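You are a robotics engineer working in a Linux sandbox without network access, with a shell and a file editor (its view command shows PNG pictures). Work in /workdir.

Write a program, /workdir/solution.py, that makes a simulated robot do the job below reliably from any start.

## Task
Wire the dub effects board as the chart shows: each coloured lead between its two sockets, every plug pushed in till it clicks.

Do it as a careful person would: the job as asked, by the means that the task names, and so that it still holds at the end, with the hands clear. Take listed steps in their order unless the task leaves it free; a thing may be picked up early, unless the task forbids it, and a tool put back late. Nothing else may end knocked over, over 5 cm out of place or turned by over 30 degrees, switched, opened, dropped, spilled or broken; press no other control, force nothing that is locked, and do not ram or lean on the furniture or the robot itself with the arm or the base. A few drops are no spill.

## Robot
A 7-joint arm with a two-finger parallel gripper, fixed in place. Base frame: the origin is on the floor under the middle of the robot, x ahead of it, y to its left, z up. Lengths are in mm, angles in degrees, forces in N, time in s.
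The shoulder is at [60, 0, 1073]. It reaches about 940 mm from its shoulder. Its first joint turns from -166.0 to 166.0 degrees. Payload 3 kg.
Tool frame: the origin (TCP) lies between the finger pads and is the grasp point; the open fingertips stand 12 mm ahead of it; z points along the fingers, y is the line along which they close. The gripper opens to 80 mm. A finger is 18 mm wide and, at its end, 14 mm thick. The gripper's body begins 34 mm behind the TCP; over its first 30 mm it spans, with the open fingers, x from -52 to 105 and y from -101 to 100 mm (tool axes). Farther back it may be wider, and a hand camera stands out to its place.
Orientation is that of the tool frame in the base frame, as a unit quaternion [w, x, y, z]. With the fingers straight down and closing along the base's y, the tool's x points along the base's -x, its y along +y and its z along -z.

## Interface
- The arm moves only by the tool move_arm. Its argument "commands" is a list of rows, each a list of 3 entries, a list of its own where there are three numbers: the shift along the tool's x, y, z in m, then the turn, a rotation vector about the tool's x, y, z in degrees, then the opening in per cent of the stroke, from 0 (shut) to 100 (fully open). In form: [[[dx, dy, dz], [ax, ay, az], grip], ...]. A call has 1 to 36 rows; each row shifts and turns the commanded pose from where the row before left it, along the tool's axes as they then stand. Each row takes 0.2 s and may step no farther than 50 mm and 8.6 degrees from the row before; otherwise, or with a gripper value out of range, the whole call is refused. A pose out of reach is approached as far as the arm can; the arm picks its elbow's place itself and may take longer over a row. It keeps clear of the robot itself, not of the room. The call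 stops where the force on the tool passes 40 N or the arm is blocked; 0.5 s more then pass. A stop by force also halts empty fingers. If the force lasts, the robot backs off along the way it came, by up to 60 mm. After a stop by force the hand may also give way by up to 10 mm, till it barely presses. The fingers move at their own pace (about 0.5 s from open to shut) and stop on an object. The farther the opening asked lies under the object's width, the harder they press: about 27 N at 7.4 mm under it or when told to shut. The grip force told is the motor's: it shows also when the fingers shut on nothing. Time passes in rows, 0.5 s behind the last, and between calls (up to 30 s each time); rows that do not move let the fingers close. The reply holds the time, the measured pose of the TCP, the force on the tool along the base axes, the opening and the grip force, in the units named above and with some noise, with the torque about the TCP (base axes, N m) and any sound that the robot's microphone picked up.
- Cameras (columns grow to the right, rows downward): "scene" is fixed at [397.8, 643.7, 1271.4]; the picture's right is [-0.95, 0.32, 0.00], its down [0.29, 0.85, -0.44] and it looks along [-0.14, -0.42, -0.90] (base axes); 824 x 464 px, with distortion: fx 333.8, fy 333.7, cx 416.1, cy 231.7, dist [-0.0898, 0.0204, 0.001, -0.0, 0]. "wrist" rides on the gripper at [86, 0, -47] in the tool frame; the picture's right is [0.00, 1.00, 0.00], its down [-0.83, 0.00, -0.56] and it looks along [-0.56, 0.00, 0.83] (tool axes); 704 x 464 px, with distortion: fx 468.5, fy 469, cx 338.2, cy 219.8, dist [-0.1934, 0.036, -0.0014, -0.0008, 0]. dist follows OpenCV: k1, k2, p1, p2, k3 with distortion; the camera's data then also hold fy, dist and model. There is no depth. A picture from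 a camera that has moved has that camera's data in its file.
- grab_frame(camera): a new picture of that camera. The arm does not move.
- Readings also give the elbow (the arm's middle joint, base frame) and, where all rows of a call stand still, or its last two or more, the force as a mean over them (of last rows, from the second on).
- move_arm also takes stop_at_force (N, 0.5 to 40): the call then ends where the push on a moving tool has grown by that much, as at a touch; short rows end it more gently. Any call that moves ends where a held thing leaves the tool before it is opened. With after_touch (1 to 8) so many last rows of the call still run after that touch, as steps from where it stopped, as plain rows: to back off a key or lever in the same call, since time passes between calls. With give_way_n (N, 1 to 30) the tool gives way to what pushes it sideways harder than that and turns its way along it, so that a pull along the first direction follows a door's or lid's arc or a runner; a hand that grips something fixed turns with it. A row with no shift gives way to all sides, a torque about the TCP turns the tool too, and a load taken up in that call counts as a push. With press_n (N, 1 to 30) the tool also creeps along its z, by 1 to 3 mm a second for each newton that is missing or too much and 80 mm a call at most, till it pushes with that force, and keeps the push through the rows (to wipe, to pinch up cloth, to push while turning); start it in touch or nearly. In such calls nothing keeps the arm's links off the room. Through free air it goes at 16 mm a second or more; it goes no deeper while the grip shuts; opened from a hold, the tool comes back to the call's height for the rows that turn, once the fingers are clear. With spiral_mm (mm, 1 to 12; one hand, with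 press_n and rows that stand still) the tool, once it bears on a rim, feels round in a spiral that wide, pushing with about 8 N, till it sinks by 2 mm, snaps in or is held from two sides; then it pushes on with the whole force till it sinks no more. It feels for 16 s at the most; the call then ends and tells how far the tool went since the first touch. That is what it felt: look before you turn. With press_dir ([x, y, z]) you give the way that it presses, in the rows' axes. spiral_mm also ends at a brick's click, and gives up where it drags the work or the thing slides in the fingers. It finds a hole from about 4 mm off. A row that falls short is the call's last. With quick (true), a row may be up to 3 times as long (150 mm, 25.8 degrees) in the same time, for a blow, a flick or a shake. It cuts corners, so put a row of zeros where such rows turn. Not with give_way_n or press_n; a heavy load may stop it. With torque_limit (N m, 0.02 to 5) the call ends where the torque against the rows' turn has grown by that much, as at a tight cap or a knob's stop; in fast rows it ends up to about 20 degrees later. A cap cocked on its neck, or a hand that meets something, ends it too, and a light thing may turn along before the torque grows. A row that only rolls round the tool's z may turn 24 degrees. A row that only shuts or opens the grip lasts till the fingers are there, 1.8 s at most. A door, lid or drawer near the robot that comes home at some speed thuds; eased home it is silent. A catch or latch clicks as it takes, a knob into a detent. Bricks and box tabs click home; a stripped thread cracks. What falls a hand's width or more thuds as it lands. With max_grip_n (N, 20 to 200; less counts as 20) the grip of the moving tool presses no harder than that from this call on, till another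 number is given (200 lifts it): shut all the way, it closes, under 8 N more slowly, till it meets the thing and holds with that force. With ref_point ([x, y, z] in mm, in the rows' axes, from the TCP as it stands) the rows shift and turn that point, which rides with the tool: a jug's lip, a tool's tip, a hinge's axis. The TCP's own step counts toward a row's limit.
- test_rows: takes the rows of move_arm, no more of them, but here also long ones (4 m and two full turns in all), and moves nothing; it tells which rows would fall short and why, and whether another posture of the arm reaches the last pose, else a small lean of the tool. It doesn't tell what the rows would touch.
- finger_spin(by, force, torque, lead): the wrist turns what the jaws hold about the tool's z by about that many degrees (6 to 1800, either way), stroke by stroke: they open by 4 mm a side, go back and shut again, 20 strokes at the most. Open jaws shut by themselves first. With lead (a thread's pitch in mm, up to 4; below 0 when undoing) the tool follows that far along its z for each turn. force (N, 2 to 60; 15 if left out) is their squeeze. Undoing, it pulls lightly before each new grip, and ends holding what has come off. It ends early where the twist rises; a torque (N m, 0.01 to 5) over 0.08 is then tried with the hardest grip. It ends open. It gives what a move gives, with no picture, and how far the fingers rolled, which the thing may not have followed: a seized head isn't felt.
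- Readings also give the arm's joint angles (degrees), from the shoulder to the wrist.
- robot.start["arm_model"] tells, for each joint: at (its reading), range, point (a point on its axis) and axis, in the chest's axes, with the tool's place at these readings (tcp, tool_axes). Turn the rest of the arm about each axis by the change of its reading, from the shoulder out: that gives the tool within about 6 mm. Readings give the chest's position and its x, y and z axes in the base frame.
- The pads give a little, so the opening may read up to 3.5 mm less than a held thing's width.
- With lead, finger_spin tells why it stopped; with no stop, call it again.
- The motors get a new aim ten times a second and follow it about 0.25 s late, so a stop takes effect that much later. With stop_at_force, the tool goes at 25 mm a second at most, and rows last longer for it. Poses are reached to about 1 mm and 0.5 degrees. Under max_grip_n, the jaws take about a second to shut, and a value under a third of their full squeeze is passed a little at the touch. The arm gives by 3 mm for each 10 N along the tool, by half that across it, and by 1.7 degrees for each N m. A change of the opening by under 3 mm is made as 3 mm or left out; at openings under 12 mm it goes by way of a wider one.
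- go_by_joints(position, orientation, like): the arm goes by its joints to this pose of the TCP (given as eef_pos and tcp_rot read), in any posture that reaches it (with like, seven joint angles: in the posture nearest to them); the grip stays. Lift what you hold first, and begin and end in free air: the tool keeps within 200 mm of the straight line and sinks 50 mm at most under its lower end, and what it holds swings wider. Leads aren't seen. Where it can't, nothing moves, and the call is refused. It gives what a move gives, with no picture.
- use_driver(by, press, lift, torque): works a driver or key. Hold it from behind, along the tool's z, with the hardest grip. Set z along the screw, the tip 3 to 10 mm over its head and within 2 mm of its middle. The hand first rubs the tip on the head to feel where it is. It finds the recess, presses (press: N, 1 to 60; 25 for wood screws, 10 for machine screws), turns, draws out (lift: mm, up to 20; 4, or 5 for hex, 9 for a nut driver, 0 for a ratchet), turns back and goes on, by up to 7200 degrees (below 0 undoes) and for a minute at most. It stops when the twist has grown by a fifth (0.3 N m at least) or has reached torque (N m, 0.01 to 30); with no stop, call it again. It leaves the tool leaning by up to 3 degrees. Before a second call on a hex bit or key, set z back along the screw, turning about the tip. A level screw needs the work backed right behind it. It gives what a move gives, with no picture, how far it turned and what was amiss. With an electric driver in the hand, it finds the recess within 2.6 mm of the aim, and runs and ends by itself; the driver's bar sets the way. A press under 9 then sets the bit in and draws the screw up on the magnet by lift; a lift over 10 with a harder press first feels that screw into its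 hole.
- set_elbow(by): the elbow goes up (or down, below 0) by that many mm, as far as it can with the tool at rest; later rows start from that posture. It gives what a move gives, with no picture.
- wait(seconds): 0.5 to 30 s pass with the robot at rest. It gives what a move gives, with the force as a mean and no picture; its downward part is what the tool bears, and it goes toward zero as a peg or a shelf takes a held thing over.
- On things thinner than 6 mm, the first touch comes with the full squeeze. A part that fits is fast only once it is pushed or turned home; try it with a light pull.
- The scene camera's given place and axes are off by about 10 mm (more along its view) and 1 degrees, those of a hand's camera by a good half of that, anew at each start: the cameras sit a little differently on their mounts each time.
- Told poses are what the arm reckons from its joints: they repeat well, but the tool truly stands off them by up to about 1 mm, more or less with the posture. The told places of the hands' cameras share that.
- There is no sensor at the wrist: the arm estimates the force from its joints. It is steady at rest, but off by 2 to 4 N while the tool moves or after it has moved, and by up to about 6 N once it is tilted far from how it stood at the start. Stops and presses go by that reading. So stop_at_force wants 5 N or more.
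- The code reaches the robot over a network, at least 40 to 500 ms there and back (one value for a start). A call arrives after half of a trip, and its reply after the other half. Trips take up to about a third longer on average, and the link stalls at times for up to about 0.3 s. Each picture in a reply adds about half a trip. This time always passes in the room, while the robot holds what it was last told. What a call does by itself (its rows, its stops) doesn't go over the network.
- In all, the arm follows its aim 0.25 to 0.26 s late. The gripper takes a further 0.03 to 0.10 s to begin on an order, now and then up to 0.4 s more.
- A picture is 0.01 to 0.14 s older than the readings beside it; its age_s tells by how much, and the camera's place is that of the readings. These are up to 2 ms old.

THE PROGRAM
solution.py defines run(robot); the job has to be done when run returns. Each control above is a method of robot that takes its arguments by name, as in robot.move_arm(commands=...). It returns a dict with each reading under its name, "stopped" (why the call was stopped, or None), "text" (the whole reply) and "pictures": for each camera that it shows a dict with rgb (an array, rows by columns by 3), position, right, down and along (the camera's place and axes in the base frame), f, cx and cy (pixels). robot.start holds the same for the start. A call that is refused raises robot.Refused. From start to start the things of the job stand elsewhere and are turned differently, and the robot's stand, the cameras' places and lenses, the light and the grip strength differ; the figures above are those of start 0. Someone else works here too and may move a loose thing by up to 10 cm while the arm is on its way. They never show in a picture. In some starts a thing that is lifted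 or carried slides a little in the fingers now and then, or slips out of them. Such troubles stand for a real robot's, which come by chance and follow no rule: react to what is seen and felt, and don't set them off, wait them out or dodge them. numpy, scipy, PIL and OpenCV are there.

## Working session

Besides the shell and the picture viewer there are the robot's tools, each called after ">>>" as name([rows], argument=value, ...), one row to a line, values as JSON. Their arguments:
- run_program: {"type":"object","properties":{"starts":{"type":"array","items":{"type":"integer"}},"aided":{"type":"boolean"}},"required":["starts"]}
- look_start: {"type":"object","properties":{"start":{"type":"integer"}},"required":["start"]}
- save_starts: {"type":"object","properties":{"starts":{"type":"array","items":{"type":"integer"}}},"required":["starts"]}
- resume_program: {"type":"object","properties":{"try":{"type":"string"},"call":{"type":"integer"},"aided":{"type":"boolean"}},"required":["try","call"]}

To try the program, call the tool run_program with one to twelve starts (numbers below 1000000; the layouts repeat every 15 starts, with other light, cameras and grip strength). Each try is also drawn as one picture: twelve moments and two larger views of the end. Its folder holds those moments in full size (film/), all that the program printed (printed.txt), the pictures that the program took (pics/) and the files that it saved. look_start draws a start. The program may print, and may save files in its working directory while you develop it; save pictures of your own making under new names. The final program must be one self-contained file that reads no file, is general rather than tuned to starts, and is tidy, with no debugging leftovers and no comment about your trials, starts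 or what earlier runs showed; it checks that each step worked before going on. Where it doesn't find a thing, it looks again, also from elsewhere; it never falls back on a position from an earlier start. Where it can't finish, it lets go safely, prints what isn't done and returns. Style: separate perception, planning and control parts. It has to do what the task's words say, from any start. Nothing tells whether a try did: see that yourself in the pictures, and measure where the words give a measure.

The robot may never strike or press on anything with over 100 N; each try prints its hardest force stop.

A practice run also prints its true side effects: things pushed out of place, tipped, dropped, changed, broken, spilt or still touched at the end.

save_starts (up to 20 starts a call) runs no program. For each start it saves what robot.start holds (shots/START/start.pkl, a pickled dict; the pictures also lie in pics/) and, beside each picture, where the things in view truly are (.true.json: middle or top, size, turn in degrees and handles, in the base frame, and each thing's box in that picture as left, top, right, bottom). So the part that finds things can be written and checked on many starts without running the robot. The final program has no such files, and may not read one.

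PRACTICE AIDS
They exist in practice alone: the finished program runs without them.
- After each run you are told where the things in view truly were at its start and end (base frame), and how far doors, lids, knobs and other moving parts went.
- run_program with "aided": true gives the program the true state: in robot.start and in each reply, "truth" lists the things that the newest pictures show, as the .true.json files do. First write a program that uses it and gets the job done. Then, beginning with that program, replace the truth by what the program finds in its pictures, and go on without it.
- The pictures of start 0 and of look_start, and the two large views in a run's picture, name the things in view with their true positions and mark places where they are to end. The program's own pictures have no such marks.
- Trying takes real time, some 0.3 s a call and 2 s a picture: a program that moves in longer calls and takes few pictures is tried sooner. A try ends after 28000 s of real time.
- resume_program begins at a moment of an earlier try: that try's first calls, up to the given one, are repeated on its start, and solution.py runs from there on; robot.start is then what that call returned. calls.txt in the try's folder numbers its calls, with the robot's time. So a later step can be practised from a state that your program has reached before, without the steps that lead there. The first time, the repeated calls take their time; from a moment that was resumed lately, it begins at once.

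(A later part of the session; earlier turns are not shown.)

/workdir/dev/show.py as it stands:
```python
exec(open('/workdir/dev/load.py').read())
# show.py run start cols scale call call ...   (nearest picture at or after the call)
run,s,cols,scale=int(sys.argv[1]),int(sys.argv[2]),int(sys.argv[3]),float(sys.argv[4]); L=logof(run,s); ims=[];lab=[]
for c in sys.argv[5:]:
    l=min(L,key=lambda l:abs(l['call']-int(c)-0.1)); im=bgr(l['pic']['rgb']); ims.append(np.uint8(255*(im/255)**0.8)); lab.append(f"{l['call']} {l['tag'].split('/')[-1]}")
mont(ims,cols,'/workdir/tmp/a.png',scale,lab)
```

>>> run_program(starts=[200,201,202,203,204,205,206,207,208,209,210,211])

```text
start 200: the program ran to its end; ended at 1114 s after 573 calls; force stops 0; side effects: none; picture: runs/028_start200/film.png
truly, at the start (base frame, mm): green patch lead middle [250.0, 745.0, 733.0]; green plug middle [134.0, 725.0, 737.0], turned -70.0 degrees; green plug middle [148.0, 688.0, 737.0], turned -70.0 degrees; white patch lead middle [191.0, 599.0, 733.0]; white plug middle [94.0, 533.0, 737.0], turned -46.0 degrees; white plug middle [122.0, 504.0, 737.0], turned -46.0 degrees; red patch lead middle [306.0, 509.0, 733.0]; red plug middle [203.0, 457.0, 737.0], turned -56.0 degrees; red plug middle [225.0, 424.0, 737.0], turned -56.0 degrees; blue patch lead middle [637.0, 168.0, 733.0]; blue plug middle [530.0, 121.0, 737.0], turned -56.0 degrees; blue plug middle [553.0, 88.0, 737.0], turned -56.0 degrees; yellow patch lead middle [717.0, 137.0, 733.0]; yellow plug middle [661.0, 33.0, 737.0], turned -18.0 degrees; yellow plug middle [699.0, 21.0, 737.0], turned -18.0 degrees
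truly, at the end (base frame, mm): green patch lead middle [446.0, 366.0, 860.0]; green plug middle [487.0, 280.0, 779.0], turned 1.0 degrees; green plug middle [457.0, 423.0, 779.0], turned 60.0 degrees; white patch lead middle [613.0, 246.0, 820.0]; white plug middle [576.0, 304.0, 779.0], turned 90.0 degrees; white plug middle [551.0, 215.0, 779.0], turned -148.0 degrees; red patch lead middle [339.0, 358.0, 824.0]; red plug middle [357.0, 410.0, 779.0], turned 61.0 degrees; red plug middle [393.0, 373.0, 779.0], turned 91.0 degrees; blue patch lead middle [576.0, 286.0, 800.0]; blue plug middle [536.0, 344.0, 779.0], turned 89.0 degrees; blue plug middle [523.0, 243.0, 779.0], turned -120.0 degrees; yellow patch lead middle [369.0, 417.0, 857.0]; yellow plug middle [421.0, 345.0, 779.0], turned 1.0 degrees; yellow plug middle [417.0, 462.0, 779.0], turned 58.0 degrees
blue lead: the fingers don't hold just a plug's barrel; going on from there
green lead: the fingers don't hold just a plug's barrel; going on from there
All five leads are wired.

start 201: the program ran to its end; ended at 1306 s after 653 calls; force stops 0; side effects: none; picture: runs/028_start201/film.png
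truly, at the start (base frame, mm): green patch lead middle [178.0, 743.0, 733.0]; green plug middle [84.0, 674.0, 737.0], turned -44.0 degrees; green plug middle [113.0, 646.0, 737.0], turned -44.0 degrees; white patch lead middle [226.0, 537.0, 733.0]; white plug middle [113.0, 515.0, 737.0], turned -65.0 degrees; white plug middle [126.0, 473.0, 737.0], turned -70.0 degrees; red patch lead middle [289.0, 533.0, 736.0]; red plug middle [206.0, 451.0, 737.0], turned -39.0 degrees; red plug middle [231.0, 432.0, 737.0], turned -39.0 degrees; blue patch lead middle [666.0, 252.0, 733.0]; blue plug middle [594.0, 158.0, 737.0], turned -15.0 degrees; blue plug middle [632.0, 148.0, 737.0], turned -15.0 degrees; yellow patch lead middle [641.0, 78.0, 733.0]; yellow plug middle [597.0, -32.0, 737.0], turned -9.0 degrees; yellow plug middle [636.0, -38.0, 737.0], turned -9.0 degrees; patch chart middle [630.0, 587.0, 863.0], turned -30.0 degrees
truly, at the end (base frame, mm): green patch lead middle [419.0, 329.0, 853.0]; green plug middle [451.0, 245.0, 779.0], turned 2.0 degrees; green plug middle [421.0, 388.0, 779.0], turned 30.0 degrees; white patch lead middle [580.0, 210.0, 820.0]; white plug middle [540.0, 269.0, 779.0], turned 120.0 degrees; white plug middle [516.0, 180.0, 779.0], turned -149.0 degrees; red patch lead middle [385.0, 375.0, 811.0]; red plug middle [358.0, 338.0, 779.0], turned 31.0 degrees; red plug middle [321.0, 375.0, 779.0], turned 29.0 degrees; blue patch lead middle [533.0, 250.0, 802.0]; blue plug middle [500.0, 308.0, 779.0], turned -180.0 degrees; blue plug middle [488.0, 208.0, 779.0], turned -118.0 degrees; yellow patch lead middle [331.0, 379.0, 854.0]; yellow plug middle [382.0, 427.0, 779.0], turned -152.0 degrees; yellow plug middle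 [386.0, 310.0, 779.0], turned -179.0 degrees
red lead: the plug sits badly in the fingers; going on from there
blue lead: the plug sits badly in the fingers; going on from there
white lead: the plug sits badly in the fingers; going on from there
All five leads are wired.

start 202: the program ran to its end; ended at 1208 s after 597 calls; force stops 0; side effects: none; picture: runs/028_start202/film.png
truly, at the start (base frame, mm): green patch lead middle [207.0, 739.0, 735.0]; green plug middle [100.0, 694.0, 737.0], turned -57.0 degrees; green plug middle [121.0, 659.0, 738.0], turned -55.0 degrees; white patch lead middle [193.0, 692.0, 733.0]; white plug middle [126.0, 595.0, 737.0], turned -26.0 degrees; white plug middle [163.0, 580.0, 737.0], turned -24.0 degrees; red patch lead middle [315.0, 621.0, 733.0]; red plug middle [233.0, 537.0, 737.0], turned -34.0 degrees; red plug middle [266.0, 514.0, 737.0], turned -34.0 degrees; blue patch lead middle [654.0, 246.0, 733.0]; blue plug middle [546.0, 200.0, 737.0], turned -57.0 degrees; blue plug middle [568.0, 167.0, 737.0], turned -57.0 degrees; yellow patch lead middle [830.0, 191.0, 733.0]; yellow plug middle [720.0, 150.0, 737.0], turned -60.0 degrees; yellow plug middle [740.0, 115.0, 737.0], turned -60.0 degrees; patch chart middle [746.0, 558.0, 863.0], turned -46.0 degrees
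truly, at the end (base frame, mm): green patch lead middle [450.0, 394.0, 812.0]; green plug middle [457.0, 494.0, 779.0], turned 61.0 degrees; green plug middle [486.0, 351.0, 779.0], turned 26.0 degrees; white patch lead middle [622.0, 319.0, 829.0]; white plug middle [552.0, 286.0, 779.0], turned -118.0 degrees; white plug middle [576.0, 375.0, 779.0], turned 0.0 degrees; red patch lead middle [409.0, 493.0, 822.0]; red plug middle [356.0, 481.0, 779.0], turned 60.0 degrees; red plug middle [393.0, 444.0, 779.0], turned 151.0 degrees; blue patch lead middle [574.0, 367.0, 811.0]; blue plug middle [536.0, 414.0, 779.0], turned 179.0 degrees; blue plug middle [523.0, 314.0, 779.0], turned -120.0 degrees; yellow patch lead middle [375.0, 490.0, 865.0]; yellow plug middle [421.0, 416.0, 779.0], turned 1.0 degrees; yellow plug middle [417.0, 533.0, 779.0], turned 29.0 degrees
red lead: the fingers don't hold just a plug's barrel; going on from there
green lead: the plug sits badly in the fingers; going on from there
All five leads are wired.

start 203: the program ran to its end; ended at 1482 s after 661 calls; force stops 0; side effects: none; picture: runs/028_start203/film.png
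truly, at the start (base frame, mm): green patch lead middle [304.0, 772.0, 733.0]; green plug middle [202.0, 714.0, 737.0], turned -50.0 degrees; green plug middle [228.0, 683.0, 737.0], turned -50.0 degrees; white patch lead middle [354.0, 668.0, 734.0]; white plug middle [253.0, 610.0, 737.0], turned -49.0 degrees; white plug middle [278.0, 576.0, 738.0], turned -50.0 degrees; red patch lead middle [344.0, 618.0, 735.0]; red plug middle [297.0, 510.0, 737.0], turned -14.0 degrees; red plug middle [338.0, 502.0, 737.0], turned -12.0 degrees; blue patch lead middle [739.0, 279.0, 738.0]; blue plug middle [679.0, 180.0, 737.0], turned -21.0 degrees; blue plug middle [716.0, 165.0, 737.0], turned -22.0 degrees; yellow patch lead middle [761.0, 138.0, 733.0]; yellow plug middle [711.0, 32.0, 737.0], turned -15.0 degrees; yellow plug middle [750.0, 21.0, 737.0], turned -15.0 degrees
truly, at the end (base frame, mm): green patch lead middle [579.0, 356.0, 843.0]; green plug middle [527.0, 423.0, 779.0], turned 62.0 degrees; green plug middle [557.0, 280.0, 779.0], turned 168.0 degrees; white patch lead middle [679.0, 241.0, 824.0]; white plug middle [646.0, 304.0, 779.0], turned 89.0 degrees; white plug middle [622.0, 215.0, 779.0], turned 32.0 degrees; red patch lead middle [403.0, 363.0, 839.0]; red plug middle [427.0, 410.0, 779.0], turned 31.0 degrees; red plug middle [464.0, 373.0, 779.0], turned 90.0 degrees; blue patch lead middle [645.0, 291.0, 809.0]; blue plug middle [606.0, 344.0, 779.0], turned 60.0 degrees; blue plug middle [594.0, 244.0, 779.0], turned -151.0 degrees; yellow patch lead middle [440.0, 418.0, 856.0]; yellow plug middle [492.0, 345.0, 779.0], turned 1.0 degrees; yellow plug middle [488.0, 463.0, 779.0], turned 59.0 degrees
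blue lead: something is in the fingers' way; going on from there
white lead: the plug sits badly in the fingers; going on from there
white lead: something is in the fingers' way; going on from there
yellow lead: the fingers don't hold just a plug's barrel; going on from there
yellow lead: the fingers don't hold just a plug's barrel; going on from there
yellow lead: the plug sits badly in the fingers; going on from there
All five leads are wired.

start 204: the program ran to its end; ended at 1017 s after 544 calls; force stops 0; side effects: none; picture: runs/028_start204/film.png
truly, at the start (base frame, mm): green patch lead middle [115.0, 764.0, 733.0]; green plug middle [18.0, 698.0, 737.0], turned -46.0 degrees; green plug middle [46.0, 670.0, 737.0], turned -46.0 degrees; white patch lead middle [120.0, 682.0, 733.0]; white plug middle [44.0, 593.0, 737.0], turned -31.0 degrees; white plug middle [78.0, 572.0, 737.0], turned -31.0 degrees; red patch lead middle [201.0, 540.0, 733.0]; red plug middle [101.0, 479.0, 737.0], turned -51.0 degrees; red plug middle [127.0, 448.0, 737.0], turned -51.0 degrees; blue patch lead middle [517.0, 234.0, 733.0]; blue plug middle [423.0, 164.0, 737.0], turned -44.0 degrees; blue plug middle [452.0, 136.0, 737.0], turned -44.0 degrees; yellow patch lead middle [662.0, 215.0, 733.0]; yellow plug middle [588.0, 125.0, 737.0], turned -30.0 degrees; yellow plug middle [623.0, 105.0, 737.0], turned -30.0 degrees
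truly, at the end (base frame, mm): green patch lead middle [402.0, 390.0, 844.0]; green plug middle [351.0, 458.0, 779.0], turned 45.0 degrees; green plug middle [380.0, 316.0, 779.0], turned -179.0 degrees; white patch lead middle [507.0, 285.0, 820.0]; white plug middle [470.0, 340.0, 779.0], turned 119.0 degrees; white plug middle [445.0, 251.0, 779.0], turned -118.0 degrees; red patch lead middle [228.0, 399.0, 812.0]; red plug middle [250.0, 446.0, 779.0], turned 32.0 degrees; red plug middle [287.0, 409.0, 779.0], turned 90.0 degrees; blue patch lead middle [469.0, 320.0, 800.0]; blue plug middle [430.0, 379.0, 779.0], turned 90.0 degrees; blue plug middle [417.0, 279.0, 779.0], turned -120.0 degrees; yellow patch lead middle [265.0, 452.0, 859.0]; yellow plug middle [315.0, 381.0, 779.0], turned 2.0 degrees; yellow plug middle [311.0, 498.0, 779.0], turned 59.0 degrees
All five leads are wired.

start 205: the program ran to its end; ended at 936 s after 538 calls; force stops 0; side effects: none; picture: runs/028_start205/film.png
truly, at the start (base frame, mm): green patch lead middle [172.0, 778.0, 733.0]; green plug middle [62.0, 737.0, 737.0], turned -60.0 degrees; green plug middle [82.0, 703.0, 737.0], turned -59.0 degrees; white patch lead middle [310.0, 739.0, 736.0]; white plug middle [192.0, 744.0, 737.0], turned -83.0 degrees; white plug middle [199.0, 702.0, 737.0], turned -82.0 degrees; red patch lead middle [313.0, 767.0, 739.0]; red plug middle [246.0, 678.0, 737.0], turned 139.0 degrees; red plug middle [276.0, 657.0, 737.0], turned 164.0 degrees; blue patch lead middle [748.0, 383.0, 733.0]; blue plug middle [643.0, 331.0, 737.0], turned -54.0 degrees; blue plug middle [666.0, 299.0, 737.0], turned -54.0 degrees; yellow patch lead middle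 [707.0, 251.0, 733.0]; yellow plug middle [618.0, 175.0, 737.0], turned -40.0 degrees; yellow plug middle [649.0, 149.0, 737.0], turned -40.0 degrees
truly, at the end (base frame, mm): green patch lead middle [507.0, 498.0, 847.0]; green plug middle [457.0, 564.0, 779.0], turned 61.0 degrees; green plug middle [486.0, 422.0, 779.0], turned -179.0 degrees; white patch lead middle [594.0, 423.0, 837.0]; white plug middle [576.0, 445.0, 779.0], turned 30.0 degrees; white plug middle [551.0, 357.0, 779.0], turned 32.0 degrees; red patch lead middle [408.0, 567.0, 818.0]; red plug middle [393.0, 515.0, 779.0], turned -29.0 degrees; red plug middle [356.0, 551.0, 779.0], turned -120.0 degrees; blue patch lead middle [578.0, 427.0, 810.0]; blue plug middle [523.0, 385.0, 779.0], turned -147.0 degrees; blue plug middle [536.0, 485.0, 779.0], turned -92.0 degrees; yellow patch lead middle [371.0, 560.0, 858.0]; yellow plug middle [421.0, 487.0, 779.0], turned 1.0 degrees; yellow plug middle [417.0, 604.0, 779.0], turned 30.0 degrees
All five leads are wired.

start 206: the program ran to its end; ended at 1335 s after 720 calls; force stops 0; side effects: none; picture: runs/028_start206/film.png
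truly, at the start (base frame, mm): green patch lead middle [78.0, 729.0, 733.0]; green plug middle [31.0, 622.0, 737.0], turned -14.0 degrees; green plug middle [70.0, 612.0, 737.0], turned -14.0 degrees; white patch lead middle [200.0, 641.0, 733.0]; white plug middle [103.0, 574.0, 737.0], turned -46.0 degrees; white plug middle [131.0, 546.0, 737.0], turned -46.0 degrees; red patch lead middle [337.0, 616.0, 733.0]; red plug middle [259.0, 577.0, 737.0], turned -80.0 degrees; red plug middle [263.0, 537.0, 737.0], turned -79.0 degrees; blue patch lead middle [624.0, 253.0, 733.0]; blue plug middle [533.0, 178.0, 737.0], turned -40.0 degrees; blue plug middle [564.0, 152.0, 737.0], turned -40.0 degrees; yellow patch lead middle [652.0, 149.0, 733.0]; yellow plug middle [597.0, 45.0, 737.0], turned -18.0 degrees; yellow plug middle [635.0, 33.0, 737.0], turned -18.0 degrees
truly, at the end (base frame, mm): green patch lead middle [443.0, 353.0, 816.0]; green plug middle [421.0, 458.0, 779.0], turned 35.0 degrees; green plug middle [451.0, 316.0, 779.0], turned 59.0 degrees; white patch lead middle [578.0, 285.0, 812.0]; white plug middle [541.0, 339.0, 779.0], turned 59.0 degrees; white plug middle [516.0, 251.0, 779.0], turned -147.0 degrees; red patch lead middle [299.0, 397.0, 820.0]; red plug middle [321.0, 446.0, 779.0], turned 60.0 degrees; red plug middle [358.0, 409.0, 779.0], turned 59.0 degrees; blue patch lead middle [535.0, 326.0, 801.0]; blue plug middle [501.0, 379.0, 779.0], turned 86.0 degrees; blue plug middle [488.0, 279.0, 779.0], turned -148.0 degrees; yellow patch lead middle [335.0, 453.0, 859.0]; yellow plug middle [386.0, 381.0, 779.0], turned 1.0 degrees; yellow plug middle [382.0, 498.0, 779.0], turned 59.0 degrees; patch chart middle [578.0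, 662.0, 863.0], turned -26.0 degrees
white lead: the plug sits badly in the fingers; going on from there
green lead: the plug sits badly in the fingers; going on from there
All five leads are wired.

start 207: the program ran to its end; ended at 1252 s after 663 calls; force stops 0; side effects: none; picture: runs/028_start207/film.png
truly, at the start (base frame, mm): green patch lead middle [214.0, 741.0, 733.0]; green plug middle [111.0, 684.0, 737.0], turned -51.0 degrees; green plug middle [136.0, 653.0, 737.0], turned -51.0 degrees; white patch lead middle [299.0, 740.0, 733.0]; white plug middle [207.0, 667.0, 737.0], turned -42.0 degrees; white plug middle [237.0, 640.0, 737.0], turned -42.0 degrees; red patch lead middle [327.0, 606.0, 733.0]; red plug middle [222.0, 555.0, 737.0], turned -54.0 degrees; red plug middle [245.0, 523.0, 737.0], turned -54.0 degrees; blue patch lead middle [750.0, 291.0, 733.0]; blue plug middle [636.0, 265.0, 737.0], turned -67.0 degrees; blue plug middle [651.0, 228.0, 737.0], turned -67.0 degrees; yellow patch lead middle [840.0, 214.0, 733.0]; yellow plug middle [724.0, 194.0, 737.0], turned -71.0 degrees; yellow plug middle [737.0, 157.0, 737.0], turned -71.0 degrees
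truly, at the end (base frame, mm): green patch lead middle [457.0, 449.0, 824.0]; green plug middle [522.0, 386.0, 779.0], turned 3.0 degrees; green plug middle [492.0, 529.0, 779.0], turned 76.0 degrees; white patch lead middle [432.0, 841.0, 733.0]; white plug middle [332.0, 792.0, 737.0], turned -50.0 degrees; white plug middle [341.0, 761.0, 737.0], turned -55.0 degrees; red patch lead middle [362.0, 472.0, 829.0]; red plug middle [392.0, 516.0, 779.0], turned 31.0 degrees; red plug middle [428.0, 479.0, 779.0], turned 89.0 degrees; blue patch lead middle [614.0, 387.0, 828.0]; blue plug middle [571.0, 450.0, 779.0], turned 179.0 degrees; blue plug middle [559.0, 349.0, 779.0], turned -150.0 degrees; yellow patch lead middle [411.0, 525.0, 865.0]; yellow plug middle [457.0, 451.0, 779.0], turned 1.0 degrees; yellow plug middle [453.0, 569.0, 779.0], turned 29.0 degrees; patch chart middle [749.0, 620.0, 863.0], turned -55.0 degrees
red lead: the fingers don't hold just a plug's barrel; going on from there
white lead: the fingers don't hold just a plug's barrel; going on from there
white lead: the fingers don't hold just a plug's barrel; going on from there
white lead: the arm didn't get there; going on from there
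white lead: the fingers don't hold just a plug's barrel; going on from there
white lead: the arm didn't get there; going on from there
white lead: the arm didn't get there; going on from there
white lead: the arm didn't get there; going on from there
white lead: the arm didn't get there; going on from there
green lead: the plug sits badly in the fingers; going on from there
white lead: the arm didn't get there; going on from there
white lead: the arm didn't get there; going on from there
white lead: the arm didn't get there; going on from there
white lead: the arm didn't get there; going on from there
white lead: the arm didn't get there; going on from there
white lead: the arm didn't get there; going on from there
white lead: the arm didn't get there; going on from there
white lead: the arm didn't get there; going on from there
white lead: the arm didn't get there; going on from there
white lead: the arm didn't get there; going on from there
white lead: the arm didn't get there; going on from there
white lead: the arm didn't get there; going on from there
white lead: the arm didn't get there; going on from there
white lead: the arm didn't get there; going on from there
white lead: the arm didn't get there; going on from there
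white lead: the arm didn't get there; going on from there
white lead: the arm didn't get there; going on from there
white lead: the arm didn't get there; going on from there
white lead: the arm didn't get there; going on from there
white lead: the arm didn't get there; going on from there
white lead: the arm didn't get there; going on from there
white lead: the arm didn't get there; going on from there
white lead: the arm didn't get there; going on from there
white lead: the arm didn't get there; going on from there
Not done: the white lead

start 208: the program ran to its end; ended at 1182 s after 661 calls; force stops 0; side effects: none; picture: runs/028_start208/film.png
truly, at the start (base frame, mm): green patch lead middle [89.0, 712.0, 733.0]; green plug middle [17.0, 620.0, 737.0], turned -28.0 degrees; green plug middle [52.0, 601.0, 737.0], turned -28.0 degrees; white patch lead middle [200.0, 636.0, 733.0]; white plug middle [108.0, 562.0, 737.0], turned -41.0 degrees; white plug middle [138.0, 536.0, 737.0], turned -41.0 degrees; red patch lead middle [256.0, 550.0, 733.0]; red plug middle [167.0, 474.0, 737.0], turned -40.0 degrees; red plug middle [198.0, 448.0, 737.0], turned -40.0 degrees; blue patch lead middle [610.0, 255.0, 733.0]; blue plug middle [528.0, 169.0, 737.0], turned -27.0 degrees; blue plug middle [564.0, 151.0, 737.0], turned -27.0 degrees; yellow patch lead middle [743.0, 177.0, 733.0]; yellow plug middle [631.0, 141.0, 737.0], turned -62.0 degrees; yellow plug middle [650.0, 106.0, 737.0], turned -62.0 degrees; patch chart middle [588.0, 619.0, 863.0], turned -43.0 degrees
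truly, at the end (base frame, mm): green patch lead middle [460.0, 396.0, 849.0]; green plug middle [421.0, 458.0, 779.0], turned 31.0 degrees; green plug middle [451.0, 316.0, 779.0], turned 149.0 degrees; white patch lead middle [571.0, 286.0, 801.0]; white plug middle [540.0, 339.0, 779.0], turned 90.0 degrees; white plug middle [516.0, 250.0, 779.0], turned -147.0 degrees; red patch lead middle [361.0, 468.0, 809.0]; red plug middle [321.0, 445.0, 779.0], turned 29.0 degrees; red plug middle [358.0, 409.0, 779.0], turned -150.0 degrees; blue patch lead middle [532.0, 322.0, 795.0]; blue plug middle [500.0, 379.0, 779.0], turned 180.0 degrees; blue plug middle [488.0, 279.0, 779.0], turned -150.0 degrees; yellow patch lead middle [336.0, 441.0, 846.0]; yellow plug middle [382.0, 498.0, 779.0], turned 69.0 degrees; yellow plug middle [386.0, 381.0, 779.0], turned 0.0 degrees; patch chart middle [588.0, 619.0, 863.0], turned -43.0 degrees
blue lead: the fingers don't hold just a plug's barrel; going on from there
yellow lead: the plug sits badly in the fingers; going on from there
All five leads are wired.

start 209: the program ran to its end; ended at 1364 s after 628 calls; force stops 0; side effects: none; picture: runs/028_start209/film.png
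truly, at the start (base frame, mm): green patch lead middle [246.0, 705.0, 733.0]; green plug middle [173.0, 612.0, 737.0], turned -28.0 degrees; green plug middle [208.0, 593.0, 737.0], turned -28.0 degrees; white patch lead middle [331.0, 604.0, 733.0]; white plug middle [232.0, 541.0, 737.0], turned -47.0 degrees; white plug middle [259.0, 511.0, 737.0], turned -47.0 degrees; red patch lead middle [421.0, 598.0, 733.0]; red plug middle [328.0, 526.0, 737.0], turned -42.0 degrees; red plug middle [358.0, 499.0, 737.0], turned -42.0 degrees; blue patch lead middle [696.0, 204.0, 733.0]; blue plug middle [604.0, 128.0, 737.0], turned -36.0 degrees; blue plug middle [636.0, 106.0, 737.0], turned -35.0 degrees; yellow patch lead middle [766.0, 111.0, 733.0]; yellow plug middle [700.0, 13.0, 737.0], turned -24.0 degrees; yellow plug middle [737.0, -3.0, 737.0], turned -24.0 degrees
truly, at the end (base frame, mm): green patch lead middle [501.0, 349.0, 842.0]; green plug middle [557.0, 280.0, 779.0], turned 1.0 degrees; green plug middle [527.0, 423.0, 779.0], turned 62.0 degrees; white patch lead middle [680.0, 244.0, 833.0]; white plug middle [622.0, 215.0, 779.0], turned -147.0 degrees; white plug middle [646.0, 304.0, 779.0], turned -90.0 degrees; red patch lead middle [455.0, 449.0, 834.0]; red plug middle [464.0, 373.0, 779.0], turned 0.0 degrees; red plug middle [427.0, 410.0, 779.0], turned 59.0 degrees; blue patch lead middle [643.0, 282.0, 804.0]; blue plug middle [606.0, 344.0, 779.0], turned 179.0 degrees; blue plug middle [594.0, 243.0, 779.0], turned -119.0 degrees; yellow patch lead middle [485.0, 410.0, 875.0]; yellow plug middle [488.0, 462.0, 779.0], turned 60.0 degrees; yellow plug middle [492.0, 345.0, 779.0], turned 120.0 degrees; patch chart middle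 [762.0, 549.0, 863.0], turned -54.0 degrees
red lead: the fingers don't hold just a plug's barrel; going on from there
red lead: the plug sits badly in the fingers; going on from there
white lead: the fingers don't hold just a plug's barrel; going on from there
All five leads are wired.

start 210: the program ran to its end; ended at 1243 s after 547 calls; force stops 0; side effects: none; picture: runs/028_start210/film.png
truly, at the start (base frame, mm): green patch lead middle [153.0, 749.0, 733.0]; green plug middle [38.0, 724.0, 737.0], turned -68.0 degrees; green plug middle [54.0, 687.0, 737.0], turned -68.0 degrees; white patch lead middle [246.0, 746.0, 733.0]; white plug middle [143.0, 688.0, 737.0], turned -51.0 degrees; white plug middle [169.0, 657.0, 737.0], turned -51.0 degrees; red patch lead middle [309.0, 645.0, 733.0]; red plug middle [207.0, 616.0, 737.0], turned -80.0 degrees; red plug middle [214.0, 576.0, 737.0], turned -80.0 degrees; blue patch lead middle [596.0, 309.0, 733.0]; blue plug middle [508.0, 231.0, 737.0], turned -37.0 degrees; blue plug middle [539.0, 206.0, 737.0], turned -38.0 degrees; yellow patch lead middle [659.0, 201.0, 733.0]; yellow plug middle [558.0, 143.0, 737.0], turned -50.0 degrees; yellow plug middle [583.0, 112.0, 737.0], turned -50.0 degrees
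truly, at the end (base frame, mm): green patch lead middle [386.0, 465.0, 837.0]; green plug middle [451.0, 386.0, 779.0], turned 3.0 degrees; green plug middle [422.0, 529.0, 779.0], turned 32.0 degrees; white patch lead middle [574.0, 356.0, 817.0]; white plug middle [540.0, 410.0, 779.0], turned 119.0 degrees; white plug middle [516.0, 321.0, 779.0], turned -149.0 degrees; red patch lead middle [284.0, 487.0, 824.0]; red plug middle [321.0, 516.0, 779.0], turned 31.0 degrees; red plug middle [358.0, 480.0, 779.0], turned 90.0 degrees; blue patch lead middle [542.0, 394.0, 812.0]; blue plug middle [501.0, 450.0, 779.0], turned -180.0 degrees; blue plug middle [488.0, 349.0, 779.0], turned -120.0 degrees; yellow patch lead middle [338.0, 525.0, 861.0]; yellow plug middle [386.0, 451.0, 779.0], turned -13.0 degrees; yellow plug middle [382.0, 568.0, 779.0], turned 29.0 degrees
All five leads are wired.

start 211: the program ran to its end; ended at 939 s after 527 calls; force stops 0; side effects: none; picture: runs/028_start211/film.png
truly, at the start (base frame, mm): green patch lead middle [182.0, 783.0, 733.0]; green plug middle [135.0, 676.0, 737.0], turned -14.0 degrees; green plug middle [173.0, 666.0, 737.0], turned -14.0 degrees; white patch lead middle [307.0, 697.0, 733.0]; white plug middle [229.0, 610.0, 737.0], turned -32.0 degrees; white plug middle [263.0, 589.0, 737.0], turned -32.0 degrees; red patch lead middle [315.0, 562.0, 733.0]; red plug middle [219.0, 495.0, 737.0], turned -45.0 degrees; red plug middle [247.0, 467.0, 737.0], turned -45.0 degrees; blue patch lead middle [698.0, 253.0, 733.0]; blue plug middle [597.0, 195.0, 737.0], turned -50.0 degrees; blue plug middle [622.0, 164.0, 737.0], turned -50.0 degrees; yellow patch lead middle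 [830.0, 135.0, 733.0]; yellow plug middle [715.0, 111.0, 737.0], turned -68.0 degrees; yellow plug middle [730.0, 74.0, 737.0], turned -68.0 degrees
truly, at the end (base frame, mm): green patch lead middle [506.0, 358.0, 846.0]; green plug middle [457.0, 423.0, 779.0], turned 62.0 degrees; green plug middle [486.0, 280.0, 779.0], turned -180.0 degrees; white patch lead middle [612.0, 248.0, 816.0]; white plug middle [576.0, 304.0, 779.0], turned 120.0 degrees; white plug middle [551.0, 215.0, 779.0], turned -118.0 degrees; red patch lead middle [405.0, 434.0, 838.0]; red plug middle [393.0, 373.0, 779.0], turned 1.0 degrees; red plug middle [356.0, 410.0, 779.0], turned 59.0 degrees; blue patch lead middle [570.0, 287.0, 796.0]; blue plug middle [536.0, 344.0, 779.0], turned -180.0 degrees; blue plug middle [523.0, 243.0, 779.0], turned -119.0 degrees; yellow patch lead middle [371.0, 421.0, 858.0]; yellow plug middle [421.0, 345.0, 779.0], turned 1.0 degrees; yellow plug middle [417.0, 462.0, 779.0], turned 30.0 degrees; patch chart middle [665.0, 554.0, 863.0], turned -42.0 degrees
All five leads are wired.
```

```bash
cd /workdir; awk '/white/ && !f {f=1} f' runs/028_start207/notes.txt | cut -c1-200 | sed -n '1,110p'
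```

```text
[19] find_leads red(-225,-92,-32) yellow(383,-3,-32) green(-394,-76,-32) white(-317,-13,-32) blue(235,2,-32)
[23] look_round red (-225,-92,-32) ['(-226,-99,-32)h-98d-4s0.98', '(-266,-92,-33)h-99d1s0.98'] T:
[25] plug_again (-266,-93,-33)h-99d1s1.00 T:
[27] plug_again (-266,-92,-33)h-99d1s0.93 T:
[32] pick open28 slide0 shove0 cost0.0 yaw-99 dz1.0 t52 at(-263,-79,13) F(-1,-3,-1) gap13.6 q(61,35,12,117,-14,29,46)
[35] held_plug sw95 reach52.5 grip(0.1,6.8) tip[52.4 -0.1  2.4] sc1.22 n2 
[40] swing_upright t74 at(-206,-35,62) F(-1,-1,-3) gap14.0 q(46,37,27,105,-42,58,-38)
[43] held_plug sw7 reach54.1 grip(-6.7,6.6) tip[ 0.1  0.1 60.2] sc1.36 n2 
[47] lay_out t90 at(-118,0,140) F(-1,0,1) gap14.0 q(27,27,32,112,-19,47,-65)
[51] held_plug sw8 reach53.6 grip(-6.8,6.7) tip[ 1.   0.1 59.8] sc1.38 n2 
[56]    ! move_arm stopped in row 7: the force on the tool changed by as much as was aske  t104 at(-109,1,57) F(-2,1,0) gap14.0 q(24,36,31,114,-17,35,-71)
[58] feed_pin SAMPLER OUT yaw0 t106 at(-112,0,50) F(-3,2,1) gap14.0 q(24,37,31,114,-17,34,-71)
[66]    ! move_arm  snap t115 at(-114,0,28) F(-1,0,9) gap14.0 q(26,40,29,113,-19,31,-69)
[69] push_home SAMPLER OUT True t118 at(-114,-1,27) F(2,3,6) gap14.0 q(26,40,29,114,-20,31,-69)
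[73] height_in_socket SAMPLER OUT 0.0
[78] look_round red (-290,0,345) ['(-309,31,-24)h159d21s1.00'] T:
[80] plug_again (-309,30,-25)h158d21s1.00 T:
[83] plug_again (-309,30,-23)h158d23s1.00 T:
[88] SETBACK pick_up/pick the fingers don't hold just a plug's barrel t170 at(-299,27,-13) F(2,0,6) gap0.0 q(42,61,37,85,-44,49,-175)
[90] recover t181 at(-298,25,210) F(-2,0,-3) gap24.0 q(35,42,49,87,-33,67,-180)
[96] look_round red (-299,27,-13) ['(-313,59,-31)h134d-0s0.99'] T:
[98] plug_again (-312,59,-31)h134d-0s1.00 T:
[100] plug_again (-313,59,-32)h134d1s0.95 T:
[106] pick open28 slide-12 shove0 cost2.0 yaw134 dz1.9 t218 at(-304,50,14) F(0,0,-2) gap13.8 q(50,57,28,80,-30,50,-182)
[109] held_plug sw96 reach51.2 grip(0.2,8.0) tip[51.2  0.1  3.1] sc1.11 n2 
[114] swing_upright t240 at(-206,-35,63) F(-1,-2,0) gap13.8 q(78,34,-9,107,-17,49,-52)
[117] held_plug sw7 reach55.1 grip(-7.9,6.7) tip[-1.3  0.2 61.4] sc1.35 n2 
[122] held_plug sw8 reach54.7 grip(-8.0,6.8) tip[-0.3 -0.1 61. ] sc1.39 n2 
[127] feed_pin FILTER IN yaw0 t262 at(-57,0,50) F(-2,0,3) gap13.8 q(50,31,0,115,15,34,-97)
[135]    ! move_arm  snap t271 at(-58,-1,30) F(0,3,13) gap13.8 q(50,34,0,115,16,31,-98)
[138] push_home FILTER IN True t273 at(-58,-1,30) F(5,3,5) gap13.8 q(50,34,0,115,16,31,-97)
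[142] height_in_socket FILTER IN 0.5
[142] wire red ======== t284 at(-57,-2,211) F(0,-1,0) gap23.8 q(49,14,0,114,10,52,-92)
[146] look_round blue (235,2,-32) ['(269,-21,-32)h-111d-3s1.00', '(232,-5,-32)h-110d-2s0.99'] T:
[148] plug_again (269,-21,-32)h-112d-4s1.00 T:
[150] plug_again (269,-20,-33)h-112d-2s0.92 T:
[155] pick open28 slide0 shove0 cost0.0 yaw-112 dz0.5 t309 at(274,-9,13) F(0,0,-1) gap13.6 q(38,43,-17,103,20,37,-14)
[158] held_plug sw95 reach52.1 grip(0.1,6.4) tip[52.  -0.2  2.3] sc1.18 n2 
[163] swing_upright t329 at(205,-35,61) F(1,-1,-1) gap14.0 q(45,35,-25,108,41,55,39)
[166] held_plug sw8 reach52.9 grip(-6.3,6.6) tip[ 1.5  0.3 58.9] sc1.15 n2 
[170] lay_out t347 at(118,0,140) F(1,-2,-1) gap14.0 q(64,25,-31,114,18,45,68)
[174] held_plug sw9 reach52.5 grip(-6.3,6.8) tip[ 2.3 -0.3 58.6] sc1.32 n2 
[179] feed_pin ECHO IN yaw-180 t361 at(111,0,48) F(-1,-1,1) gap14.0 q(66,36,-29,115,13,32,76)
[186]    ! move_arm  snap t367 at(111,-1,28) F(-2,-3,13) gap14.0 q(65,38,-28,114,14,30,75)
[189] push_home ECHO IN True t370 at(112,-1,28) F(4,2,7) gap14.0 q(65,38,-28,115,14,30,75)
[193] height_in_socket ECHO IN 0.0
[198] look_round blue (290,0,345) ['(316,55,-31)h45d9s1.00'] T:
[200] plug_again (314,54,-31)h45d9s1.00 T:
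[202] plug_again (315,55,-32)h45d9s0.95 T:
[207] pick open28 slide0 shove0 cost0.0 yaw45 dz1.5 t405 at(307,46,14) F(0,-2,-2) gap13.6 q(6,52,17,85,-19,46,-149)
[210] held_plug sw78 reach50.7 grip(0.6,3.0) tip[50.2 -0.3 13.2] sc1.40 n2 
[215] swing_upright t429 at(205,-36,57) F(0,0,0) gap14.0 q(46,36,-26,108,43,56,38)
[218] held_plug sw9 reach50.3 grip(-3.9,6.3) tip[ 3.6 -0.  56.1] sc1.30 n2 
[223] held_plug sw10 reach50.0 grip(-4.0,6.4) tip[ 4.5 -0.2 55.7] sc1.36 n2 
[228] feed_pin SEND yaw-180 t452 at(51,80,45) F(0,0,1) gap14.0 q(71,48,-32,95,19,44,80)
[235]    ! move_arm  snap t458 at(51,80,25) F(0,-2,12) gap14.0 q(70,50,-30,94,20,42,80)
[238] push_home SEND True t460 at(51,80,25) F(3,4,7) gap14.0 q(70,50,-30,95,20,41,79)
[242] height_in_socket SEND 0.5
[242] wire blue ======== t472 at(52,77,210) F(-1,-2,-2) gap24.0 q(74,33,-37,94,10,59,82)
[247] look_round white (-317,-13,-32) ['(-356,-21,-32)h-88d1s0.99', '(-332,-15,-32)h-92d2s0.99'] T:
[249] plug_again (-332,-15,-32)h-91d1s0.98 T:
[251] plug_again (-332,-14,-33)h-91d8s0.81 T:
[256] SETBACK pick_up/pick the fingers don't hold just a plug's barrel t501 at(-332,-1,-27) F(-1,-1,-1) gap5.0 q(71,53,5,89,-6,39,34)
[258] recover t512 at(-333,0,210) F(0,-1,0) gap24.0 q(69,30,8,90,-4,60,33)
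[262] look_round white (-332,-1,-27) ['(-333,42,-32)h-94d0s0.98', '(-362,49,-32)h-88d-1s0.95'] T:
[264] plug_again (-333,41,-32)h-93d1s0.98 T:
[266] plug_again (-333,43,-33)h-92d5s0.83 T:
[271] SETBACK pick_up/pick the fingers don't hold just a plug's barrel t538 at(-332,57,-26) F(-1,0,-1) gap5.2 q(70,61,4,72,-5,47,32)
[273] recover t549 at(-332,56,210) F(0,-2,-3) gap24.2 q(68,40,6,73,-4,67,32)
[277] look_round white (-332,57,-26) ['(-361,108,-33)h-90d2s0.98', '(-332,94,-33)h-96d-0s0.97'] T:
[278] SETBACK pick_up/hover the arm didn't get there t559 at(-350,108,211) F(-1,-2,0) gap28.2 q(71,66,5,27,-5,88,21)
[278] recover t559 at(-350,108,211) F(-1,-2,0) gap28.2 q(71,66,5,27,-5,88,21)
[282] look_round white (-361,115,-33) ['(-331,93,-31)h-95d1s0.99', '(-360,107,-32)h-92d3s0.99'] T:
[284] plug_again (-332,91,-32)h-97d2s0.99 T:
[286] plug_again (-332,90,-32)h-97d2s0.82 T:
[291] SETBACK pick_up/pick the fingers don't hold just a plug's barrel t584 at(-330,104,-27) F(0,-1,-2) gap5.0 q(70,73,2,49,-2,58,33)
[293] recover t596 at(-330,103,210) F(0,-2,-1) gap24.0 q(70,53,3,51,-2,76,33)
[297] look_round white (-330,104,-27) ['(-355,156,-31)h-93d-3s0.98', '(-327,140,-32)h-99d6s0.95'] T:
[298] SETBACK pick_up/hover the arm didn't get there t606 at(-320,117,209) F(0,1,-1) gap28.1 q(68,69,5,21,-4,92,28)
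[299] recover t607 at(-320,117,211) F(1,-1,-1) gap28.1 q(68,64,4,30,-2,88,28)
[303] look_round white (-326,147,-31) ['(-327,138,-32)h-99d-2s0.98', '(-354,153,-31)h-93d-3s0.98'] T:
[304] SETBACK pick_up/hover the arm didn't get there t616 at(-287,118,210) F(0,0,1) gap28.1 q(66,67,6,25,-6,94,-9)
[305] recover t616 at(-287,118,211) F(-1,0,0) gap28.1 q(67,68,6,23,-6,94,-9)
[306] SETBACK look_round the arm didn't get there t619 at(-306,109,210) F(-2,0,-2) gap79.5 q(68,66,4,26,-3,94,9)
[306] recover t619 at(-306,109,210) F(-2,0,-2) gap79.5 q(68,66,4,26,-3,94,9)
[307] SETBACK look_round the arm didn't get there t620 at(-310,107,210) F(1,0,-1) gap79.5 q(68,64,2,29,-1,92,12)
[307] recover t620 at(-310,107,210) F(1,0,-1) gap79.5 q(68,64,2,29,-1,92,12)
[307] wire white ======== t620 at(-310,107,210) F(1,0,-1) gap79.5 q(68,64,2,29,-1,92,12)
[311] look_round green (-394,-76,-32) ['(-395,-81,-32)h-96d-0s0.99', '(-435,-76,-32)h-96d-1s0.99'] T:
[313] plug_again (-395,-84,-32)h-96d-1s0.98 T:
[315] plug_again (-395,-84,-32)h-96d1s0.81 T:
[320] pick open28 slide0 shove0 cost0.0 yaw-96 dz0.5 t640 at(-394,-71,13) F(0,-1,1) gap13.6 q(82,44,0,98,0,38,43)
[323] held_plug sw94 reach51.9 grip(0.1,6.7) tip[51.8  0.4  2.7] sc1.05 n2 
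[325] held_plug sw93 reach51.9 grip(0.0,6.1) tip[51.9  0.3  3.6] sc1.12 n3 
[330] swing_upright t665 at(-206,-34,60) F(-1,1,-2) gap14.0 q(58,35,13,106,-33,53,-43)
[333] held_plug sw7 reach52.9 grip(-6.6,6.5) tip[ 0.1  0.3 59. ] sc1.34 n2 
[337] lay_out t682 at(-58,82,140) F(-3,0,0) gap14.0 q(38,35,15,94,-11,52,-78)
[341] held_plug sw9 reach52.5 grip(-6.7,6.7) tip[ 1.2  0.2 58.7] sc1.19 n2 
[346] feed_pin CH 2 yaw0 t696 at(-49,80,48) F(-5,0,3) gap14.0 q(34,44,17,95,-4,42,-86)
[353]    ! move_arm  snap t702 at(-50,79,29) F(1,-1,8) gap14.0 q(34,46,16,96,-5,39,-85)
[356] push_home CH 2 True t704 at(-50,79,27) F(5,5,5) gap14.0 q(34,46,16,96,-5,39,-85)
[360] height_in_socket CH 2 0.5
[364] look_round green (-290,24,345) ['(-210,-17,-33)h-108d15s1.00'] T:
[368] grip_standing t735 at(-58,81,30) F(0,3,3) gap14.2 q(44,45,8,94,-8,42,-34)
[368] grip_in t735 at(-58,81,30) F(0,3,3) gap14.2 q(44,45,8,94,-8,42,-34)
[374]    ! move_arm  pop t740 at(-58,81,51) F(-1,0,-2) gap14.0 q(44,43,8,95,-8,43,-34)
[376] pull_out t743 at(-57,80,103) F(2,-1,-1) gap14.0 q(43,37,9,95,-8,48,-34)
[380] lay_out t767 at(-56,80,140) F(0,1,-2) gap14.0 q(38,35,15,95,-11,52,-78)
[384] held_plug sw-2 reach54.5 grip(2.6,5.8) tip[ 1.1 -0.3 60.3] sc1.23 n2 
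[389] feed_pin CH 2 yaw0 t780 at(-59,80,50) F(1,-3,2) gap14.0 q(40,43,14,94,-15,44,-74)
```

View /workdir/runs/028_start207/film.png

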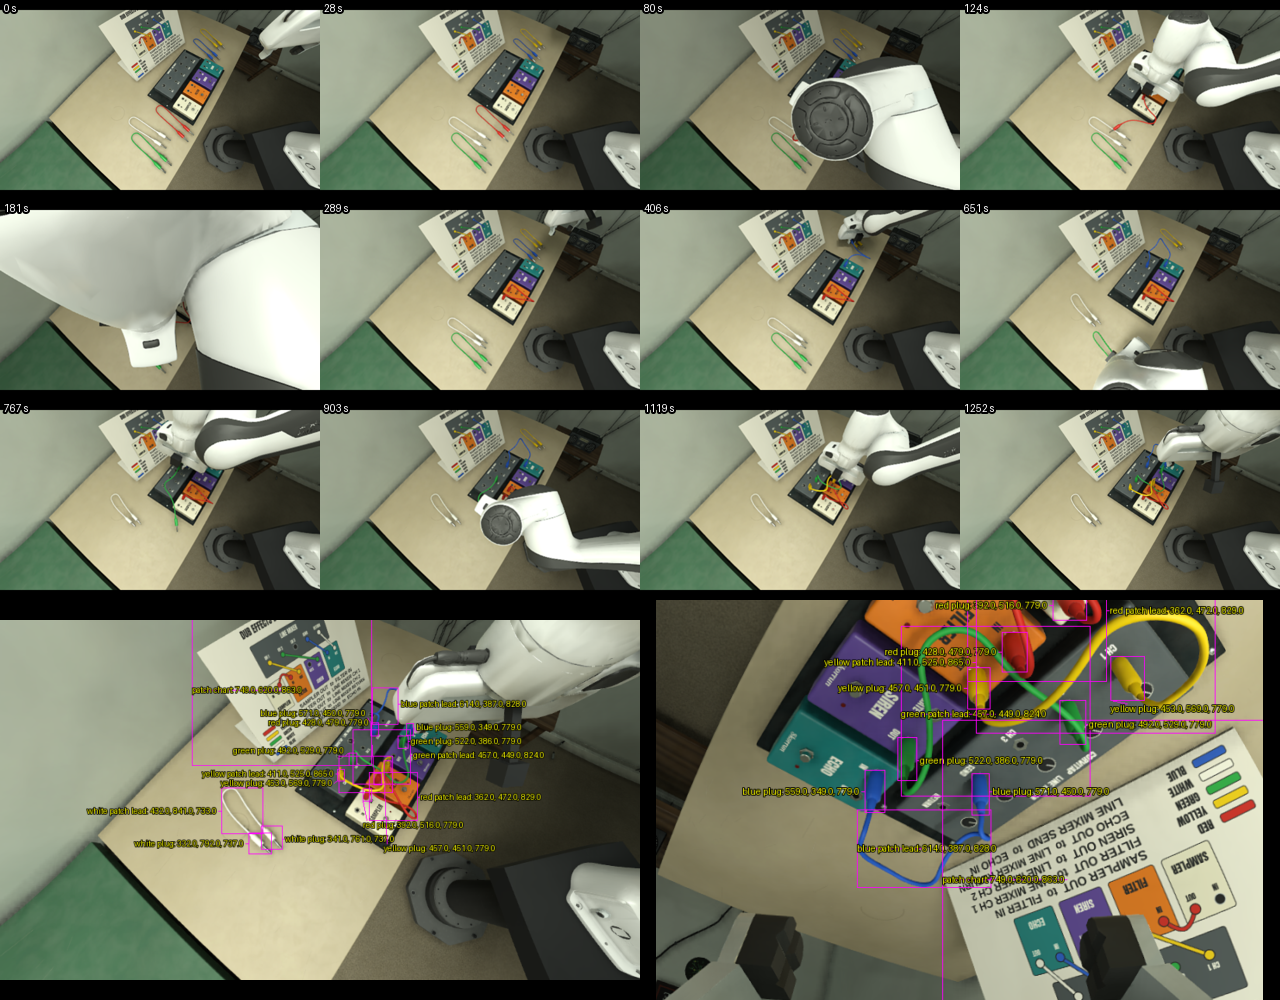

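```bash
cd /workdir; sed -n '/^\[24[6-9]\]/,/^\[26[0-1]\]/p' runs/028_start207/moves.txt | cut -c1-220; sed -n '/^\[26[3-9]\]/,/^\[274\]/p' runs/028_start207/moves.txt | cut -c1-220;  python3 dev/show.py 28 207 3 0.9 247 249 251 260 264 266
```

```text
[246] wire/look_round move_arm 13 t480 aim[-357.5  -71.7  206.5] at[-274.9  -71.7  207.6] F[ 1.3 -0.4 -0.6] gap79.9 q(63,19,12,106,-5,63,-3)  
[248] pick_up/hover move_arm 11 t486 aim[-275.5  -71.7  206.5] at[-332.3   -1.4   83.2] F[ 2.5 -0.3  1.1] gap22.4 q(69,40,7,94,-6,47,35)  
[250] pick_up/hover move_arm 5 t488 aim[-331.9   -1.8   82.2] at[-332.2   -1.6    8.7] F[ 0.7 -1.  -1.4] gap28.4 q(71,48,5,92,-5,40,34)  
[252] pick_up/pick move_arm 5 t490 aim[-332.2   -1.6    8.7] at[-333.6  -72.6   -3.1] F[ 0.3 -3.1  0.3] gap28.4 q(73,41,5,107,-6,32,38)  
[253] pick_up/pick move_arm 10 t493 aim[-333.   -73.    -2.8] at[-333.2  -72.8  -27.7] F[-0.5 -0.4  3. ] gap28.4 q(73,44,5,106,-6,30,38)  
[254] pick_up/pick move_arm 27 t499 aim[-333.   -73.   -27.8] at[-332.3   -0.4  -26.1] F[ 0.1 -1.1 -0.9] gap28.4 q(70,53,5,89,-6,39,34)  
[255] pick_up/pick move_arm 1 t500 aim[-332.    -1.   -25.7] at[-332.2   -0.5  -26.9] F[ 0.5 -1.6 -0.6] gap28.4 q(71,53,5,89,-6,39,34)  
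[256] pick_up/pick move_arm 1 t501 aim[-332.   -1.  -27.] at[-332.2   -0.5  -26.9] F[ 0.4 -1.5 -0.8] gap5.0 q(71,53,5,89,-6,39,34)  
[257] wire/recover move_arm 1 t502 aim[-332.   -1.  -27.] at[-332.2   -0.5  -26.9] F[ 0.4 -1.6 -0.7] gap24.0 q(71,53,5,89,-6,39,34)  
[258] recover/withdraw move_arm 10 t512 aim[-332.   -1.  -27.] at[-332.7   -0.1  209.6] F[ 1.2 -0.8 -0.2] gap24.0 q(69,30,8,90,-4,60,33)  
[259] wire/look_round move_arm 10 t515 aim[-332.   -1.  210.] at[-391.4  -40.4  206.3] F[-1.2 -1.8  0.5] gap80.0 q(76,30,4,90,7,60,86)  
[261] wire/look_round move_arm 13 t518 aim[-390.7  -41.5  206.5] at[-314.1  -68.9  206.1] F[ 1.   0.3 -0.2] gap80.0 q(67,23,10,100,-2,65,18)  
[263] pick_up/hover move_arm 10 t523 aim[-313.7  -69.5  206.5] at[-332.6   55.2   81.9] F[ 0.1 -1.  -0.5] gap28.2 q(69,49,5,76,-5,55,34)  
[265] pick_up/hover move_arm 5 t526 aim[-332.2   54.5   82.2] at[-332.5   55.3    6.5] F[ 0.8  0.2 -1.1] gap28.2 q(69,57,5,74,-6,49,34)  
[267] pick_up/pick move_arm 5 t528 aim[-332.5   55.3    6.5] at[-334.2   -3.8   -2.6] F[ 0.1 -1.2 -0.1] gap28.2 q(71,49,4,91,-5,40,35)  
[268] pick_up/pick move_arm 10 t531 aim[-334.6   -4.3   -2.8] at[-334.3   -4.   -27.4] F[ 1.8 -0.1  0.5] gap28.2 q(72,52,4,90,-5,38,35)  
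[269] pick_up/pick move_arm 23 t536 aim[-334.6   -4.3  -27.8] at[-332.3   56.6  -25.4] F[-2.  -1.6  0.4] gap28.2 q(70,61,4,72,-5,47,32)  
[270] pick_up/pick move_arm 1 t537 aim[-332.3   55.6  -25.4] at[-332.3   56.4  -26.3] F[-1.1 -1.4 -0.5] gap28.2 q(70,61,4,72,-5,47,32)  
[271] pick_up/pick move_arm 1 t538 aim[-332.3   55.6  -26.7] at[-332.1   56.6  -26.3] F[-0.9 -1.1 -0.6] gap5.2 q(70,61,4,72,-5,47,32)  
[272] wire/recover move_arm 1 t539 aim[-332.3   55.6  -26.7] at[-332.1   56.6  -26.4] F[-1.  -1.1 -0.6] gap24.2 q(70,61,4,72,-5,47,32)  
[273] recover/withdraw move_arm 10 t549 aim[-332.3   55.6  -26.7] at[-332.    56.1  210.4] F[ 1.1 -1.2 -2.9] gap24.2 q(68,40,6,73,-4,67,32)  
[274] wire/look_round move_arm 5 t551 aim[-332.3   55.6  210. ] at[-350.   -11.8  207.2] F[-0.4  0.2  0.1] gap80.0 q(69,34,8,84,2,68,45)  
```

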